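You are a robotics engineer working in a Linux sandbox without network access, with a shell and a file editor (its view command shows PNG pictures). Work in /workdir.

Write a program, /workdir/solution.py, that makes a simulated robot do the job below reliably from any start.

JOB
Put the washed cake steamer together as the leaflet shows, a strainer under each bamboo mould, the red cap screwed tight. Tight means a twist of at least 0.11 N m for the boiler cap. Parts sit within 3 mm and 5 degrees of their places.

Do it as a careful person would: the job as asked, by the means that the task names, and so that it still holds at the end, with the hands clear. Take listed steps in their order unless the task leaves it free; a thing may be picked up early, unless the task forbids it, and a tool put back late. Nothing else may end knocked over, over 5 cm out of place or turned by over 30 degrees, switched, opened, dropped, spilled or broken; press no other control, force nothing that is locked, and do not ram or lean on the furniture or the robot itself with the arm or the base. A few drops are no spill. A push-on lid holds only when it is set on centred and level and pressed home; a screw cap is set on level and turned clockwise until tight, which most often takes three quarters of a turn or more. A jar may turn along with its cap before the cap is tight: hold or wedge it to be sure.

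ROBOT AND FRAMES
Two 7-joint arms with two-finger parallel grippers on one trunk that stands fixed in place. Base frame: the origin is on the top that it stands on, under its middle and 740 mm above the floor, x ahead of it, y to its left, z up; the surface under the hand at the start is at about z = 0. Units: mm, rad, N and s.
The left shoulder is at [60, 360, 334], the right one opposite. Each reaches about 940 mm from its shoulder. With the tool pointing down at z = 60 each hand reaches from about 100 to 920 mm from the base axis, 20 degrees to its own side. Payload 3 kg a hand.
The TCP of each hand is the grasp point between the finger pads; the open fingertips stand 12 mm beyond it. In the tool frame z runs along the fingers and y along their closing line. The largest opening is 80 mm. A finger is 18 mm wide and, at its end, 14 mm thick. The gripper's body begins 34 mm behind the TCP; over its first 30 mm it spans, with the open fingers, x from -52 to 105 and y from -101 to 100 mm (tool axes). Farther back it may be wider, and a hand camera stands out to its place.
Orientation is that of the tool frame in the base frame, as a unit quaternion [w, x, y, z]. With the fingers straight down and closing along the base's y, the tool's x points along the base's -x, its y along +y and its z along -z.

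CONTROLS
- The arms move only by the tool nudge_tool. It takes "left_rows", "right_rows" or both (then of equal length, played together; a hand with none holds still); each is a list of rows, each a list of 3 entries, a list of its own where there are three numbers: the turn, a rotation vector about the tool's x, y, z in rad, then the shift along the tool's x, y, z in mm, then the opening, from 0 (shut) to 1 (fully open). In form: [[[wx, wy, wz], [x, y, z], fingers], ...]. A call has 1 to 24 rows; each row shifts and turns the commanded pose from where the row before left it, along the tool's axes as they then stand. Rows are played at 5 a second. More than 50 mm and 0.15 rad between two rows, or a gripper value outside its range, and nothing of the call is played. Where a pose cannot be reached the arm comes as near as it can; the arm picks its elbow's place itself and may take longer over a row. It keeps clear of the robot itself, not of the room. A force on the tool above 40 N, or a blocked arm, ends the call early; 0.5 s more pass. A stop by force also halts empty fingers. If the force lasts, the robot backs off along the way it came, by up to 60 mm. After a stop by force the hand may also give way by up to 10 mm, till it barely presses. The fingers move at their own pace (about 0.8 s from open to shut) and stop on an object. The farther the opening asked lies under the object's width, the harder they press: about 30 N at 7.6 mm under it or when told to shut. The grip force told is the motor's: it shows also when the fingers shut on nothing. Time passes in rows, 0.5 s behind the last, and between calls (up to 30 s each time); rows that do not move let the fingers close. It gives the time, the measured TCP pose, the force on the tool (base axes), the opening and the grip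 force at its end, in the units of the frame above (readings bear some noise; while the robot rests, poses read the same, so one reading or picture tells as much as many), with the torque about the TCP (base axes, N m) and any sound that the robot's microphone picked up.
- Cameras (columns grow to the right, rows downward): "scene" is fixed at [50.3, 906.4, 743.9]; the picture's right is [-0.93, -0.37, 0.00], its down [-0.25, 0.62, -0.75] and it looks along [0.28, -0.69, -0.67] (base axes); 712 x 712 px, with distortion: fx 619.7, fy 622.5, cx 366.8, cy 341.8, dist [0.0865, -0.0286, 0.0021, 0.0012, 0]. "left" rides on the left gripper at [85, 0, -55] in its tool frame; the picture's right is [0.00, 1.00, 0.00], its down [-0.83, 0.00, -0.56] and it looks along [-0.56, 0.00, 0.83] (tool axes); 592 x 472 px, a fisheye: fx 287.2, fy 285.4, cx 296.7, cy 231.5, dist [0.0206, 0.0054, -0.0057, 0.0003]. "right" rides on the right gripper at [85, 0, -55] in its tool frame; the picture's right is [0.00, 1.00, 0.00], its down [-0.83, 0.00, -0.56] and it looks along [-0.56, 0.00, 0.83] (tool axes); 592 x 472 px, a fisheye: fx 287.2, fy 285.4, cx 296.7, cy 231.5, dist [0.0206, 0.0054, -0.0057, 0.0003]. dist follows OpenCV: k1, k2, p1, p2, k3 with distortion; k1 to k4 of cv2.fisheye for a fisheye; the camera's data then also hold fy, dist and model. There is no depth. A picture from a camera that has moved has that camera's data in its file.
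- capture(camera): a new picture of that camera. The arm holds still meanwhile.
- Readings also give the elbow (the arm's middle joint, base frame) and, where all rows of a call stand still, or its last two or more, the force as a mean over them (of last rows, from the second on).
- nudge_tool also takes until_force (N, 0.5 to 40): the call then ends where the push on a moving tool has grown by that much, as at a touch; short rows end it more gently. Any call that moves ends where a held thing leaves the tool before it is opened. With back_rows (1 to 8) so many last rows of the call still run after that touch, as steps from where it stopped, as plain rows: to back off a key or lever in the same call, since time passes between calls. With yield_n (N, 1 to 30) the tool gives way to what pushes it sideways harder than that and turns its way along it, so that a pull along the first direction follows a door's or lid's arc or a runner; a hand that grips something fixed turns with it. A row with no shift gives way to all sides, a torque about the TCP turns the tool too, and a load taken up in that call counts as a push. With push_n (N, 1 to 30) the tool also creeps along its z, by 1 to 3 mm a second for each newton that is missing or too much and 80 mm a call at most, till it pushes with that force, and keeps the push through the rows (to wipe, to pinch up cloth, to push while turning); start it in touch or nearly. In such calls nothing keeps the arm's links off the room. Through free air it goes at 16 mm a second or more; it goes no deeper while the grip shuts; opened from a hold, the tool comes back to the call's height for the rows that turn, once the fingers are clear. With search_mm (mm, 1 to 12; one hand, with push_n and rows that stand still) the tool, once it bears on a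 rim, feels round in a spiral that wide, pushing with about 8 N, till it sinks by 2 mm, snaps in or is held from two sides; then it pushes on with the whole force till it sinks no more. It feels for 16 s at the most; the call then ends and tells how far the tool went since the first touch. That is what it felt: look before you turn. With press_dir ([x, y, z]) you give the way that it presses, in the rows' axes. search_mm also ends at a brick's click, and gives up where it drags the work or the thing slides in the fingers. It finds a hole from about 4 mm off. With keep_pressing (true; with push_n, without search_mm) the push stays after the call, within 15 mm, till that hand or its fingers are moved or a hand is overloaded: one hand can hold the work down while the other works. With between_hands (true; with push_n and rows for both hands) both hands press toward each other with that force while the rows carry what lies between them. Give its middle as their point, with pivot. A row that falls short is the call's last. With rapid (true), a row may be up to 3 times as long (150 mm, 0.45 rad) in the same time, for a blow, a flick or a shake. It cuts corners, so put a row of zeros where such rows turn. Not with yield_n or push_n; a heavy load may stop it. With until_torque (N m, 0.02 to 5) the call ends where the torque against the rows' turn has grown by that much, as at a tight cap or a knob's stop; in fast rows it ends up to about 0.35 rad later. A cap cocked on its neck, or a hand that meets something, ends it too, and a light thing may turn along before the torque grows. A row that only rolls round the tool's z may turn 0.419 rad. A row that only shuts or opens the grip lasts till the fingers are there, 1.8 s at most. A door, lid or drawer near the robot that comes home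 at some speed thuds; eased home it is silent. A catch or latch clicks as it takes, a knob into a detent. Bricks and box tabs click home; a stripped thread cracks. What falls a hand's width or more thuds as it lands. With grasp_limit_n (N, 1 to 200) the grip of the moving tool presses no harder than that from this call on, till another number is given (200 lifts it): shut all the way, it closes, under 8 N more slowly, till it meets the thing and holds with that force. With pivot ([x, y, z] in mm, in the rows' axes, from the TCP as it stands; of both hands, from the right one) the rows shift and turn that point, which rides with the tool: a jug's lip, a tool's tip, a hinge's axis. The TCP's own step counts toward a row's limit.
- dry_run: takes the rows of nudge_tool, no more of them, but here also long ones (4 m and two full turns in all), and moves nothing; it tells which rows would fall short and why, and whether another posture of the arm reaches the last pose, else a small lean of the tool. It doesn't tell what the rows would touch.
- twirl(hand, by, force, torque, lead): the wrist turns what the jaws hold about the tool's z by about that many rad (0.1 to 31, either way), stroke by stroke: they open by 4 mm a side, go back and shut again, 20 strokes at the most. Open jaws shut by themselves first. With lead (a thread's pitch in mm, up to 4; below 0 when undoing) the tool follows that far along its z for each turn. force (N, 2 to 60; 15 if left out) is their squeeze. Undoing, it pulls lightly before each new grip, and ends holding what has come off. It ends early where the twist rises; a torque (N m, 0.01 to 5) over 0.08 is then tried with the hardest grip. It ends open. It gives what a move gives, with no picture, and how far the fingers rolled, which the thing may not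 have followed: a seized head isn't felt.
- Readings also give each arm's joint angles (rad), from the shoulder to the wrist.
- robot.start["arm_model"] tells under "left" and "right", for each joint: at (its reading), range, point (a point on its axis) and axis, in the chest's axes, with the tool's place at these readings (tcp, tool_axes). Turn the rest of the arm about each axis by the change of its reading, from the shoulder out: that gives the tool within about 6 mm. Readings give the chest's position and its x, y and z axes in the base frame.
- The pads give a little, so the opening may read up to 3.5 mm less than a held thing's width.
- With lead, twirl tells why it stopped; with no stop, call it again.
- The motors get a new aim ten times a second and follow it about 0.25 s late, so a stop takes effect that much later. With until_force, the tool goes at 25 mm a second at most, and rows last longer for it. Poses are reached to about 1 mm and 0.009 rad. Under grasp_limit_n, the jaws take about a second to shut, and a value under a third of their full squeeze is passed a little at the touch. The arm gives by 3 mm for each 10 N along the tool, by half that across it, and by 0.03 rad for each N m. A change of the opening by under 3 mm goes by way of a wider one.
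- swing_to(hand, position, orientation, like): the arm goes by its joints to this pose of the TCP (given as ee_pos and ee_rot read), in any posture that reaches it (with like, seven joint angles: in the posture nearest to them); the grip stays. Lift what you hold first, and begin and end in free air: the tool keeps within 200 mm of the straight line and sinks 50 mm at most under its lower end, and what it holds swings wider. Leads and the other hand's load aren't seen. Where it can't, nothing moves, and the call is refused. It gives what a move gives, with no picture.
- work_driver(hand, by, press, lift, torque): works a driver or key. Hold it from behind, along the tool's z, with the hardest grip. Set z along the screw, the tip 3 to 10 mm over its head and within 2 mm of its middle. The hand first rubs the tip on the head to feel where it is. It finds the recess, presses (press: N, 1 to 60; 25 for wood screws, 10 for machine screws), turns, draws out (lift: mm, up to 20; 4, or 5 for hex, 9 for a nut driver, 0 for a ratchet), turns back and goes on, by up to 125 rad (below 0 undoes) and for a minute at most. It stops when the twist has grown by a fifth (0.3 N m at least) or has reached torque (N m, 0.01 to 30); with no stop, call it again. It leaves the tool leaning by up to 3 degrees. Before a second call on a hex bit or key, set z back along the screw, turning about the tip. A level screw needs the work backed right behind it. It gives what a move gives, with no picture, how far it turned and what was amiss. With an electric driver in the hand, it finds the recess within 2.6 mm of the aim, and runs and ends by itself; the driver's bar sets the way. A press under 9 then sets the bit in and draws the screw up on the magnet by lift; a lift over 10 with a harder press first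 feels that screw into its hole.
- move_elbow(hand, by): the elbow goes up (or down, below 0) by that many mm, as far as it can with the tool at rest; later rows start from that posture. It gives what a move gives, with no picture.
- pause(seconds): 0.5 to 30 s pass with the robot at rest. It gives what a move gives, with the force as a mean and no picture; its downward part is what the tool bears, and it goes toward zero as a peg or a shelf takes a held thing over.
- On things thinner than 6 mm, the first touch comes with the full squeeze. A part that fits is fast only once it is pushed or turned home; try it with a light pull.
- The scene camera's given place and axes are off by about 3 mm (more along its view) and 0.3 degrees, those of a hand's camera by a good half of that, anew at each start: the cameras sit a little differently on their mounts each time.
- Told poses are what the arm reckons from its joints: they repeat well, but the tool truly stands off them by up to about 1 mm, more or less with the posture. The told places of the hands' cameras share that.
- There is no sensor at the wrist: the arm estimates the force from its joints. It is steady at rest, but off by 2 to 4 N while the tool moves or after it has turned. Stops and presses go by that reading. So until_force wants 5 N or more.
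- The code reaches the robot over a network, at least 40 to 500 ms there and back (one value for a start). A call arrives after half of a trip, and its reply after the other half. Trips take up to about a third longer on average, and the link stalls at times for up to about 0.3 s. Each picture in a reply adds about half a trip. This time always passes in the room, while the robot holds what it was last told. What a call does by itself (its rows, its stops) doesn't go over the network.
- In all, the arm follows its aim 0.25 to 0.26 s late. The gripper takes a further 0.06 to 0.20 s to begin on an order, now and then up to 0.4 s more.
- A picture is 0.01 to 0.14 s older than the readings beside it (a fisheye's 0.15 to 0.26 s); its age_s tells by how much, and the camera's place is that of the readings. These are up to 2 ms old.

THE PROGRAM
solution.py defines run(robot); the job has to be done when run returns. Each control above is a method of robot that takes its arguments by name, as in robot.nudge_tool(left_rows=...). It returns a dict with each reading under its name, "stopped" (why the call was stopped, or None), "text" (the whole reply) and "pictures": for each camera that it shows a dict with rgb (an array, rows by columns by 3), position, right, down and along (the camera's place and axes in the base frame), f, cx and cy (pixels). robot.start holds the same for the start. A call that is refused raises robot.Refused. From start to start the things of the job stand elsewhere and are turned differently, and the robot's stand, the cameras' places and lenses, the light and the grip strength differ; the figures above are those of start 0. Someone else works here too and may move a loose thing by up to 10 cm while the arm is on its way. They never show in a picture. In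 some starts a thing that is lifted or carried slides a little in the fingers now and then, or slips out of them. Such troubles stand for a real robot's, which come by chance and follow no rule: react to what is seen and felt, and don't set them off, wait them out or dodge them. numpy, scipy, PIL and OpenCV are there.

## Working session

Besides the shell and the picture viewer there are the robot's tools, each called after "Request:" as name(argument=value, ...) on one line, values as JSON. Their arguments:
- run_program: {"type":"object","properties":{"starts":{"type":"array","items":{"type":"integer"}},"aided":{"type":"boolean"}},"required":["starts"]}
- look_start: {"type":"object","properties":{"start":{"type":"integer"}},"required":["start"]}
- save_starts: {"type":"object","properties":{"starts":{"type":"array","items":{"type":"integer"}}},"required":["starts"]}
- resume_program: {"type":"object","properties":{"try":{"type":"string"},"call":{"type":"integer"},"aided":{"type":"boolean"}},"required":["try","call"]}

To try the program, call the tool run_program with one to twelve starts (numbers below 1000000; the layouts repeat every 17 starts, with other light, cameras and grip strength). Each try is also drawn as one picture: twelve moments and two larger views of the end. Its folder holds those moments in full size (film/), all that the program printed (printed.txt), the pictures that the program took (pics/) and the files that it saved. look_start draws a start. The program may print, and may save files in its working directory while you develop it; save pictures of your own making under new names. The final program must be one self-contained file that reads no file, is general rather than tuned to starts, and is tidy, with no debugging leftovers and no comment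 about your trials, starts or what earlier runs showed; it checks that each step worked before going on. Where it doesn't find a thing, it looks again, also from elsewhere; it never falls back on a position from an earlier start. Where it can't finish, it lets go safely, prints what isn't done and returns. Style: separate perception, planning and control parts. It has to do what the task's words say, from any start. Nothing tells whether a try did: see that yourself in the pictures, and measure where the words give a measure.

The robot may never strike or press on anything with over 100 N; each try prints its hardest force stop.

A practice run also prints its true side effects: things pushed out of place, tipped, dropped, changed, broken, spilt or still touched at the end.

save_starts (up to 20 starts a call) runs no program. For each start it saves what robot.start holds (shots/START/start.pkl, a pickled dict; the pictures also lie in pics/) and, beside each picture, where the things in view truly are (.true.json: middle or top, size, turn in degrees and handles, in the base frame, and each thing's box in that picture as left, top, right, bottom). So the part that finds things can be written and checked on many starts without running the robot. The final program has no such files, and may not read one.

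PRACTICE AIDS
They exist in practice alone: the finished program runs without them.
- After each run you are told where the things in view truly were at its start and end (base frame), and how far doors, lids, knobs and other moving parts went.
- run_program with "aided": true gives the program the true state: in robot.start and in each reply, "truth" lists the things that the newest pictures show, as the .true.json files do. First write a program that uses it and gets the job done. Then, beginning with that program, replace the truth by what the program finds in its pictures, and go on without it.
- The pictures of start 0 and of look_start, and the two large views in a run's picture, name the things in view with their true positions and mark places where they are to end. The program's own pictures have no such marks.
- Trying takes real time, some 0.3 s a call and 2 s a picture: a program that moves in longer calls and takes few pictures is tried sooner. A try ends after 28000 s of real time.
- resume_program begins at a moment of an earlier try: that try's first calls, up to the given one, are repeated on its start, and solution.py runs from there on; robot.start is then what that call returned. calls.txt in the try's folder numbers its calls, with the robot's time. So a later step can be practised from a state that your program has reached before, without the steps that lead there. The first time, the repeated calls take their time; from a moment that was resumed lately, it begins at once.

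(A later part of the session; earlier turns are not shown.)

```bash
cd /workdir && cut -c1-250 runs/014_start53/trace.txt | head -150
```

```text
  #1 t2 work/survey/move nudge l 5 rows  [485.3, -2.2, 418.0] w80.0 F[0.6, 0.0, -0.7] head pan, tilt: [-0.225, 1.201]
  #2 t4 work/survey/move nudge r 5 rows  [387.5, -420.3, 397.1] w80.0 F[-1.1, 0.3, -2.0] head pan, tilt: [-0.225, 1.201]
  #3 t6 go/rest/travel swing r dq0.019 [379.7, -360.6, 599.8] w80.0 F[-1.7, -1.5, -1.6] head pan, tilt: [-0.225, 1.201]
  #4 t8 shots_over/go/travel swing l dq0.049 [320.1, 56.6, 422.5] w80.0 F[1.1, 3.2, 1.1] head pan, tilt: [-0.225, 1.201]
  #5 t10 shots_over/go/travel swing l dq0.025 [347.0, 487.9, 348.2] w80.0 F[1.6, 1.1, -3.5] head pan, tilt: [-0.225, 1.201]
  #6 t12 shots_over/go/travel swing l dq0.017 [309.7, 599.3, 266.2] w80.0 F[3.0, 1.5, -4.3] head pan, tilt: [-0.225, 1.201]
  #7 t0 work/survey/shots_over captu l  
  #8 t15 shots_over/go/travel swing l dq0.015 [336.3, 416.5, 258.3] w80.0 F[1.1, 1.1, 0.2] head pan, tilt: [-0.225, 1.201]
  #9 t16 shots_over/go/travel swing l dq0.022 [309.7, 301.0, 266.9] w80.0 F[-0.6, 2.4, 5.8] head pan, tilt: [-0.225, 1.201]
  #10 t0 work/survey/shots_over captu l  
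  #11 t19 shots_over/go/travel swing l dq0.006 [310.1, 80.6, 266.9] w80.0 F[0.3, 2.0, 5.6] head pan, tilt: [-0.225, 1.201]
  #12 t0 work/survey/shots_over captu l  
  #13 t21 go/rest/travel swing l dq0.006 [309.9, 80.5, 457.1] w80.0 F[0.3, 0.6, 4.0] head pan, tilt: [-0.225, 1.201]
  #14 t23 go/rest/travel swing l dq0.005 [379.7, 360.2, 600.2] w80.0 F[2.5, 2.3, -0.8] head pan, tilt: [-0.225, 1.201]
  #15 t25 shots_over/go/travel swing r dq0.009 [310.1, -60.3, 456.2] w80.0 F[-3.6, 1.9, -1.7] head pan, tilt: [-0.225, 1.201]
  #16 t27 shots_over/go/travel swing r dq0.017 [310.3, -60.7, 266.5] w80.0 F[-3.9, 1.1, -2.4] head pan, tilt: [-0.225, 1.201]
  #17 t0 work/survey/shots_over captu r  
  #18 t29 shots_over/go/travel swing r dq0.011 [309.6, -261.6, 266.6] w80.0 F[-4.1, 2.3, -1.4] head pan, tilt: [-0.225, 1.201]
  #19 t0 work/survey/shots_over captu r  
      calibrate pads_shape [ 0.8  0.5 -0.7] yaw -0.0 moved [ 0.8  0.5 -0.7] e0.77 c0.77 v1.00 s0.77
      calibrate pads_shape [ 0.7  1.1 -1.2] yaw -0.0 moved [ 0.7  1.1 -1.2] e0.85 c0.85 v1.00 s0.85
      survey open_boiler_shape [334.6 -74.6  -0. ] yaw -89.9 moved [ 0.6  1.4 -0. ] e0.79 c0.88 v1.00 s0.82
      survey leaflet_shape [574.6 -90.    0. ] yaw 0.0 moved [0. 0. 0.] e0.00 c0.00 v0.00 s0.00
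      calibrate pads_shape [ 0.8  0.5 -0.7] yaw -0.0 moved [ 0.8  0.5 -0.7] e0.77 c0.77 v1.00 s0.77
      calibrate pads_shape [ 0.7  1.1 -1.2] yaw -0.0 moved [ 0.7  1.1 -1.2] e0.85 c0.85 v1.00 s0.85
      survey open_boiler_shape [334.6 -74.6  -0. ] yaw -89.9 moved [ 0.6  1.4 -0. ] e0.79 c0.88 v1.00 s0.82
      survey leaflet_shape [574.6 -90.    0. ] yaw 0.0 moved [0. 0. 0.] e0.00 c0.00 v0.00 s0.00
  #20 t61 go/rest/travel swing r dq0.013 [310.4, -261.0, 527.0] w80.0 F[-3.4, 1.9, -1.5] head pan, tilt: [-0.225, 1.201]
  #21 t64 go/rest/travel swing r dq0.005 [379.9, -360.7, 600.0] w80.0 F[-2.1, -0.5, -2.7] head pan, tilt: [-0.225, 1.201]
  #22 t66 shots_over/go/travel swing l dq0.012 [294.9, 559.8, 542.4] w80.0 F[2.4, 0.7, 0.0] head pan, tilt: [-0.225, 1.201]
  #23 t68 shots_over/go/travel swing l dq0.008 [294.4, 559.7, 282.5] w80.0 F[0.9, -0.3, -0.2] head pan, tilt: [-0.225, 1.201]
  #24 t0 work/survey/shots_over captu l  
  #25 t70 shots_over/go/travel swing l dq0.006 [294.9, 339.7, 281.8] w80.0 F[0.6, 1.5, 0.4] head pan, tilt: [-0.225, 1.201]
  #26 t0 work/survey/shots_over captu l  
  #27 t72 shots_over/go/travel swing l dq0.007 [294.9, 119.5, 282.1] w80.0 F[1.6, 1.7, 0.5] head pan, tilt: [-0.225, 1.201]
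  #28 t0 work/survey/shots_over captu l  
  #29 t74 go/rest/travel swing l dq0.006 [294.7, 119.5, 542.0] w80.0 F[1.3, 0.7, -1.0] head pan, tilt: [-0.225, 1.201]
  #30 t76 go/rest/travel swing l dq0.005 [380.4, 360.4, 599.9] w80.0 F[2.1, 0.4, 0.1] head pan, tilt: [-0.225, 1.201]
  #31 t79 shots_over/go/travel swing r dq0.014 [288.2, -193.1, 467.4] w80.0 F[-1.3, 0.4, -1.3] head pan, tilt: [-0.225, 1.201]
  #32 t80 shots_over/go/travel swing r dq0.008 [294.9, -99.9, 282.4] w80.0 F[-1.4, 0.2, -0.7] head pan, tilt: [-0.225, 1.201]
  #33 t0 work/survey/shots_over captu r  
  #34 t83 shots_over/go/travel swing r dq0.007 [295.1, -300.3, 282.2] w80.0 F[-0.1, -0.1, -1.7] head pan, tilt: [-0.225, 1.201]
  #35 t0 work/survey/shots_over captu r  
      calibrate pads_shape [ 1.5  0.7 -0.6] yaw -0.0 moved [ 1.5  0.7 -0.6] e0.84 c0.84 v1.00 s0.84
      calibrate pads_shape [ 0.6  2.1 -1.2] yaw 0.0 moved [ 0.6  2.1 -1.2] e0.83 c0.83 v1.00 s0.83
      survey open_boiler_shape [334.8 -74.8  -1. ] yaw -89.8 moved [ 0.8  1.2 -1. ] e0.81 c0.95 v0.99 s0.87
      survey leaflet_shape [573.8 -86.9   2. ] yaw -0.5 moved [-3.   1.1  2. ] e0.83 c0.83 v0.92 s0.83
      survey tray_shape [354.8 245.6  -0.4] yaw -0.0 moved [ 0.8 -0.4 -0.4] e0.88 c0.88 v1.00 s0.88
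      survey tray_shape [ 339.8 -406.    -1.7] yaw 3.2 moved [-0.2  0.  -1.7] e0.82 c0.82 v1.00 s0.82
      survey tray_shape [401.2 -67.8   0.4] yaw -89.9 moved [1.2 0.2 0.4] e0.44 c0.44 v0.91 s0.44
      survey tray_shape [ 600.8 -464.2   -0.2] yaw -0.1 moved [ 0.8 -0.2 -0.2] e0.39 c0.39 v1.00 s0.39
  #36 t111 shots_over/go/travel swing r dq0.010 [349.0, -424.0, 266.6] w80.0 F[-1.6, 0.8, -0.2] head pan, tilt: [-0.225, 1.201]
  #37 t0 survey/views_over/shots_over captu r  
      strangers nozzle plate [408.8 249.4   3.5] lean 0.2 moved [ 0.8 -0.6 -0.5] e0.80 c0.99 v1.00 s0.87 err [-0.2  0.3 -0.5] (true tilt 0)
      strangers mould [ 237.4 -415.7    4.7] lean 0.6 moved [-0.6  0.3  0.7] e0.85 c0.82 v1.00 s0.84 err [-0.5  0.9  0.2] (true tilt 0)
      strangers mould [ 385.8 -438.     4.1] lean 0.6 moved [-0.2  0.   0.1] e0.82 c0.91 v1.00 s0.85 err [ 0.5 -0.1 -0.4] (true tilt 0)
      strangers mould [144.3 -98.6  -0.6] lean 0.5 moved [-1.7 -0.6 -0.6] e0.81 c0.59 v1.00 s0.72 err [ 0.5  1.2 -1.1] (true tilt 0)
      strangers mould [ 447.4 -532.8    3.7] lean 0.6 moved [ 1.4  1.2 -0.3] e0.76 c0.93 v1.00 s0.83 err [ 0.2  0.5 -0.8] (true tilt 0)
      strangers cap [ 200.9 -174.4   -0.4] lean 0.1 moved [-1.1 -0.4 -0.4] e0.89 c0.96 v1.00 s0.92 err [-0.1  0.5 -0.4] (true tilt 0)
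      strangers strainer [227.6 209.2   3.8] lean 0.1 moved [-0.4 -0.8 -0.2] e0.86 c0.86 v1.00 s0.86 err [-0.3  0.2 -0.7] (true tilt 0)
      strangers strainer [112.8 232.6   0.2] lean 0.4 moved [-1.2 -1.4  0.2] e0.79 c0.79 v1.00 s0.79 err [-0.2  0.6 -0.3] (true tilt 0)
      strangers strainer [148.1 -23.8   0. ] lean 0.1 moved [-1.9 -1.8  0. ] e0.67 c0.67 v1.00 s0.67 err [-0.9  0.2 -0.5] (true tilt 0)
      strangers strainer [153.1  35.3   0.1] lean 0.1 moved [-0.9 -0.7  0.1] e0.69 c0.69 v1.00 s0.69 err [-0.9  0.3 -0.4] (true tilt 0)
  #38 t139 do/take/set_fingers nudge l 1 rows  [380.1, 359.6, 599.9] w50.0 F[1.5, 0.4, 0.8] head pan, tilt: [-0.225, 1.201]
  #39 t141 go/rest/travel swing r dq0.019 [379.7, -359.4, 600.3] w80.0 F[-0.5, -1.4, -2.0] head pan, tilt: [-0.225, 1.201]
  #40 t143 take/go/travel swing l dq0.094 [506.6, 89.5, 358.4] w50.0 F[-1.4, 1.0, 1.1] head pan, tilt: [-0.225, 1.201]
  #41 t146 take/go/travel swing l dq0.024 [202.2, -173.0, 120.5] w50.0 F[-0.9, -1.3, 0.6] head pan, tilt: [-0.225, 1.201]
  #42 t0 do/take/look captu l  
      locate cap [ 199.6 -175.1   -0.3] lean 0.1 moved [-1.3 -0.7  0.2] e0.75 c0.93 v1.00 s0.82 err [-1.4 -0.1 -0.3] (true tilt 0)
  #43 t0 work/do/take dry_r l  every row is in reach
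  #44 t155 take/enter/move nudge l 3 rows  [199.8, -175.2, 80.7] w50.0 F[-0.6, -1.2, 0.4] head pan, tilt: [-0.225, 1.201]
  #45 t156 take/enter/move nudge l 3 rows  [199.8, -174.7, 41.1] w50.0 F[-0.9, 0.1, 0.7] head pan, tilt: [-0.225, 1.201]
  #46 t0 do/take/look captu l  
      locate cap [ 199.  -175.     0.6] lean 0.1 moved [-0.6  0.1  0.9] e0.67 c0.91 v1.00 s0.76 err [-2.  -0.1  0.6] (true tilt 0)
  #47 t159 do/take/move nudge l 7 rows {'until_force': 10} [198.8, -174.6, 16.5] w50.0 F[-0.7, 0.3, 0.3] head pan, tilt: [-0.225, 1.201]
  #48 t161 take/grip/set_fingers nudge l 1 rows  [198.8, -174.6, 16.5] w36.3 F[-0.6, 0.2, 0.2] head pan, tilt: [-0.225, 1.201]
  #49 t163 take/back_out/move nudge l 7 rows  [199.7, -174.8, 80.9] w36.3 F[-0.3, -1.2, -1.1] head pan, tilt: [-0.225, 1.201]
  #50 t165 take/back_out/move nudge l 4 rows  [201.4, -172.2, 121.0] w36.3 F[0.9, -0.3, -0.8] head pan, tilt: [-0.225, 1.201]
  #51 t0 fit_on/bring/look captu l  
      in_hand cap [ 201.6 -172.9  104.4] lean 0.5 moved [ 0.1 -0.2 -0.7] e0.64 c0.50 v0.92 s0.58 err [-1.3  0.1  0.4] (true tilt 0)
      in_hand cap [ 201.7 -172.9  104.3] lean 0.6 moved [ 0.1 -0.3  1.2] e0.63 c0.49 v0.92 s0.58 err [-1.2  0.   0.3] (true tilt 0)
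  #52 t167 bring/go/travel swing l dq0.008 [359.8, -176.7, 225.8] w36.3 F[0.7, 0.4, -1.5] head pan, tilt: [-0.225, 1.201]
  #53 t168 bring/go/travel swing l dq0.006 [359.7, -177.0, 185.3] w36.3 F[-1.1, -1.5, -0.8] head pan, tilt: [-0.225, 1.201]
  #54 t0 fit_on/over_seat/look captu l  
      in_hand cap [ 360.1 -177.2  168.8] lean 0.3 moved [-0.1  0.4  0.1] e0.57 c0.53 v0.91 s0.55 err [-1.9 -0.3 -0.2] (true tilt 0)
      in_hand cap [ 360.1 -177.2  168.8] lean 0.4 moved [-0.1  0.4  2.1] e0.57 c0.53 v0.91 s0.55 err [-1.9 -0.2 -0.2] (true tilt 0)
      locate_seat neck_shape [ 333.6 -174.8    0. ] yaw -89.8 moved [-1.6 -0.   0. ] e0.76 c0.81 v1.00 s0.78
  #55 t170 fit_on/enter/move nudge l 2 rows  [333.0, -175.1, 184.8] w36.3 F[0.8, -1.6, -2.5] head pan, tilt: [-0.225, 1.201]
  #56 t0 fit_on/over_seat/look captu l  
      in_hand cap [ 333.3 -174.9  167.8] lean 0.3 moved [-0.1  0.4 -0.5] e0.57 c0.51 v0.92 s0.54 err [-1.6  0.  -0.2] (true tilt 0)
      in_hand cap [ 333.3 -175.   167.8] lean 0.3 moved [-0.1  0.3  1.4] e0.58 c0.51 v0.92 s0.55 err [-1.6  0.  -0.2] (true tilt 0)
      locate_seat neck_shape [ 333.7 -175.2   -0.8] yaw -89.8 moved [ 0.1 -0.4 -0.8] e0.76 c0.67 v1.00 s0.72
  #57 t174 fit_on/enter/move nudge l 12 rows {'until_force': 10} [332.4, -176.0, 139.8] w36.3 F[0.5, 0.6, 0.9] head pan, tilt: [-0.225, 1.201]
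  #58 t0 fit_on/over_seat/look captu l  
      in_hand cap [ 333.  -175.4  123.1] lean 0.6 moved [0.2 0.5 0.3] e0.56 c0.46 v0.91 s0.52 err [-2.1 -0.4  0.1] (true tilt 1)
      in_hand cap [ 333.1 -175.4  123. ] lean 0.7 moved [0.3 0.5 2.3] e0.56 c0.46 v0.92 s0.52 err [-2.  -0.4  0. ] (true tilt 1)
      locate_seat neck_shape [ 333.3 -174.8    0.1] yaw -89.8 moved [-0.4  0.4  0.9] e0.71 c0.63 v0.63 s0.68
  #59 t176 do/fit_on/move nudge l 2 rows {'until_force': 10} [332.7, -175.6, 134.4] w36.3 F[-0.1, 0.3, 0.1] head pan, tilt: [-0.225, 1.201]
  #60 t178 do/fit_on/move nudge l 6 rows {'until_force': 6} [332.4, -175.8, 128.9] w36.3 F[-1.7, 0.4, 0.9] head pan, tilt: [-0.225, 1.201] | stopped in row 5 (left hand): the force on the tool changed by as much as was asked; the commanded pose now l
  #61 t179 do/fit_on/move nudge l 3 rows  [332.3, -175.6, 140.1] w36.3 F[-1.7, -1.1, -0.7] head pan, tilt: [-0.225, 1.201]
  #62 t0 fit_on/over_seat/look captu l  
      in_hand cap [ 332.7 -175.7  123.5] lean 0.1 moved [-0.1 -0.7  0.1] e0.57 c0.47 v0.90 s0.53 err [-1.3  0.3 -0.5] (true tilt 0)
      in_hand cap [ 332.7 -175.7  123.5] lean 0.1 moved [-0.1 -0.7  2.1] e0.57 c0.47 v0.90 s0.53 err [-1.3  0.3 -0.5] (true tilt 0)
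      locate_seat neck_shape [ 332.3 -174.9    0.8] yaw -89.8 moved [-1.  -0.1  0.7] e0.74 c0.76 v0.64 s0.75
  #63 t181 do/fit_on/move nudge l 2 rows {'until_force': 10} [331.2, -174.6, 134.7] w36.3 F[0.4, -0.4, 0.3] head pan, tilt: [-0.225, 1.201]
  #64 t183 do/fit_on/move nudge l 6 rows {'until_force': 6} [331.6, -175.1, 128.1] w36.4 F[0.7, 1.3, -1.5] head pan, tilt: [-0.225, 1.201] | stopped in row 6 (left hand): the force on the tool changed by as much as was asked; the commanded pose now l
  #65 t184 fit_on/release/set_fingers nudge l 1 rows  [331.7, -175.0, 128.1] w50.4 F[0.8, 1.4, -1.4] head pan, tilt: [-0.225, 1.201]
  #66 t186 fit_on/release/move nudge l 4 rows  [330.6, -175.2, 186.2] w50.4 F[-0.2, 1.3, -1.0] head pan, tilt: [-0.225, 1.201]
  #67 t0 fit_on/release/look captu l  
  #68 t187 release/back_out/move nudge l 2 rows  [358.3, -177.3, 185.7] w50.4 F[0.7, 1.5, 0.5] head pan, tilt: [-0.225, 1.201]
  #69 t0 fit_on/release/look captu l  
      locate cap [ 332.7 -175.1  109.5] lean 1.9 moved [ 0.7  0.1 -2. ] e0.73 c0.93 v1.00 s0.81 err [-2.  -0.2  0.5] (true tilt 0)
      SITS cap [ 0.4 -0.2  0.2] lean 1.9
  #70 t190 screw/go/travel swing l dq0.018 [332.4, -175.5, 186.0] w50.4 F[2.2, 3.2, 0.4] head pan, tilt: [-0.225, 1.201]
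  #71 t0 work/screw/look captu l  
      locate cap [ 332.8 -175.2  109.4] lean 1.9 moved [ 0.1 -0.1 -0.1] e0.75 c0.92 v1.00 s0.82 err [-1.9 -0.3  0.4] (true tilt 0)
  #72 t191 screw/enter/move nudge l 1 rows  [332.7, -175.3, 186.0] w50.4 F[2.3, 3.3, 0.7] head pan, tilt: [-0.225, 1.201]
  #73 t0 work/screw/look captu l  
      locate cap [ 332.7 -175.1  109.4] lean 2.0 moved [-0.  0. -0.] e0.75 c0.92 v1.00 s0.82 err [-1.9 -0.2  0.4] (true tilt 0)
  #74 t196 screw/enter/move nudge l 16 rows {'until_force': 10} [332.7, -175.4, 124.4] w50.4 F[-0.2, -1.6, -1.1] head pan, tilt: [-0.225, 1.201]
  #75 t216 run/work/screw twirl l  [333.4, -175.1, 122.8] w55.0 F[-1.9, -1.8, 5.0] head pan, tilt: [-0.225, 1.201] | fingers rolled: 6.004 | strokes: 3
  #76 t245 run/work/screw twirl l  [333.8, -174.7, 120.2] w55.0 F[-2.0, -1.0, 4.3] head pan, tilt: [-0.225, 1.201] | fingers rolled: 6.004 | strokes: 4
  #77 t274 run/work/screw twirl l  [332.6, -175.2, 118.4] w55.0 F[-2.2, -1.8, 3.7] head pan, tilt: [-0.225, 1.201] | fingers rolled: 6.004 | strokes: 4
  #78 t288 run/work/screw twirl l  [332.5, -175.2, 117.5] w55.3 F[-1.2, -2.1, 3.5] head pan, tilt: [-0.225, 1.201] | fingers rolled: 0.82 | strokes: 2 | stopped: the twist at the wrist rose to the torque asked for
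  #79 t301 run/work/screw twirl l  [332.3, -175.3, 117.3] w56.1 F[-2.4, -1.9, 2.9] head pan, tilt: [-0.225, 1.201] | fingers rolled: 0.035 | strokes: 2 | stopped: the twist at the wrist rose to the torque asked for
  #80 t302 work/screw/set_fingers nudge l 1 rows  [332.3, -175.3, 117.2] w50.0 F[-2.5, -1.9, 3.0] head pan, tilt: [-0.225, 1.201]
  #81 t304 work/screw/move nudge l 5 rows  [332.0, -175.6, 186.9] w50.0 F[-1.3, -1.8, 3.4] head pan, tilt: [-0.225, 1.201]
  #82 t0 work/screw/look captu l  
      locate cap [ 332.4 -175.3  101.3] lean 0.4 moved [-0.4 -0.2 -1. ] e0.75 c0.96 v1.00 s0.83 err [-0.6 -0.4 -0.7] (true tilt 0)
  #83 t308 go/rest/travel swing l dq0.018 [511.1, 112.6, 385.5] w50.0 F[-1.2, -0.4, 1.2] head pan, tilt: [-0.225, 1.201]
  #84 t309 go/rest/travel swing l dq0.002 [379.7, 360.9, 600.0] w50.0 F[0.1, 0.4, -1.4] head pan, tilt: [-0.225, 1.201]
  #85 t312 shots_over/go/travel swing r dq0.025 [334.6, -35.6, 216.2] w80.0 F[-3.4, 0.6, -2.0] head pan, tilt: [-0.225, 1.201]
  #86 t0 measure_boiler/views_over/shots_over captu r  
  #87 t315 shots_over/go/travel swing r dq0.004 [335.0, -113.8, 216.5] w80.0 F[0.4, -1.1, -1.3] head pan, tilt: [-0.225, 1.201]
  #88 t0 measure_boiler/views_over/shots_over captu r  
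      locate_boiler boiler_shape [334.6 -73.6  -0.4] yaw -90.6 moved [-0.2  1.2 -0.4] e0.75 c0.75 v0.99 s0.75
  #89 t318 do/take/set_fingers nudge r 1 rows  [335.0, -113.9, 216.5] w54.0 F[-0.3, -1.3, -0.8] head pan, tilt: [-0.225, 1.201]
  #90 t321 take/go/travel swing r dq0.020 [408.6, 249.9, 143.0] w54.0 F[-1.3, 0.5, -0.9] head pan, tilt: [-0.225, 1.201]
  #91 t0 do/take/look captu r  
      locate nozzle plate [409.3 248.8   3.4] lean 0.3 moved [ 0.5 -0.6 -0.1] e0.83 c0.98 v1.00 s0.89 err [ 0.3 -0.3 -0.6] (true tilt 0)
      strangers nozzle plate [293.4 255.7   3.4] lean 0.2 moved [ 0.1 -1.  -0.6] e0.59 c0.95 v0.43 s0.73 err [-115.6    6.6   -0.6] (true tilt 0)
  #92 t0 work/do/take dry_r r  every row is in reach
  #93 t330 take/enter/move nudge r 5 rows  [409.5, 248.7, 83.4] w54.0 F[-1.0, 0.0, -1.3] head pan, tilt: [-0.225, 1.201]
  #94 t331 take/enter/move nudge r 1 rows  [409.7, 249.3, 72.0] w54.0 F[-1.6, 1.1, -1.2] head pan, tilt: [-0.225, 1.201]
  #95 t0 do/take/look captu r  
      locate nozzle plate [409.1 249.    3. ] lean 0.3 moved [-0.2  0.2 -0.4] e0.80 c0.97 v0.88 s0.87 err [ 0.  -0.1 -1. ] (true tilt 0)
  #96 t334 do/take/move nudge r 9 rows {'until_force': 10} [409.6, 249.1, 38.3] w54.0 F[-0.5, -1.2, -0.6] head pan, tilt: [-0.225, 1.201]
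  #97 t335 take/grip/set_fingers nudge r 1 rows  [409.6, 248.9, 38.0] w27.3 F[0.3, -2.0, -0.5] head pan, tilt: [-0.225, 1.201]
  #98 t337 take/back_out/move nudge r 5 rows  [409.3, 248.7, 83.6] w27.3 F[0.8, -1.3, -2.2] head pan, tilt: [-0.225, 1.201]
  #99 t339 take/back_out/move nudge r 7 rows  [409.5, 249.8, 144.0] w27.3 F[-0.9, -1.9, -4.4] head pan, tilt: [-0.225, 1.201]
```

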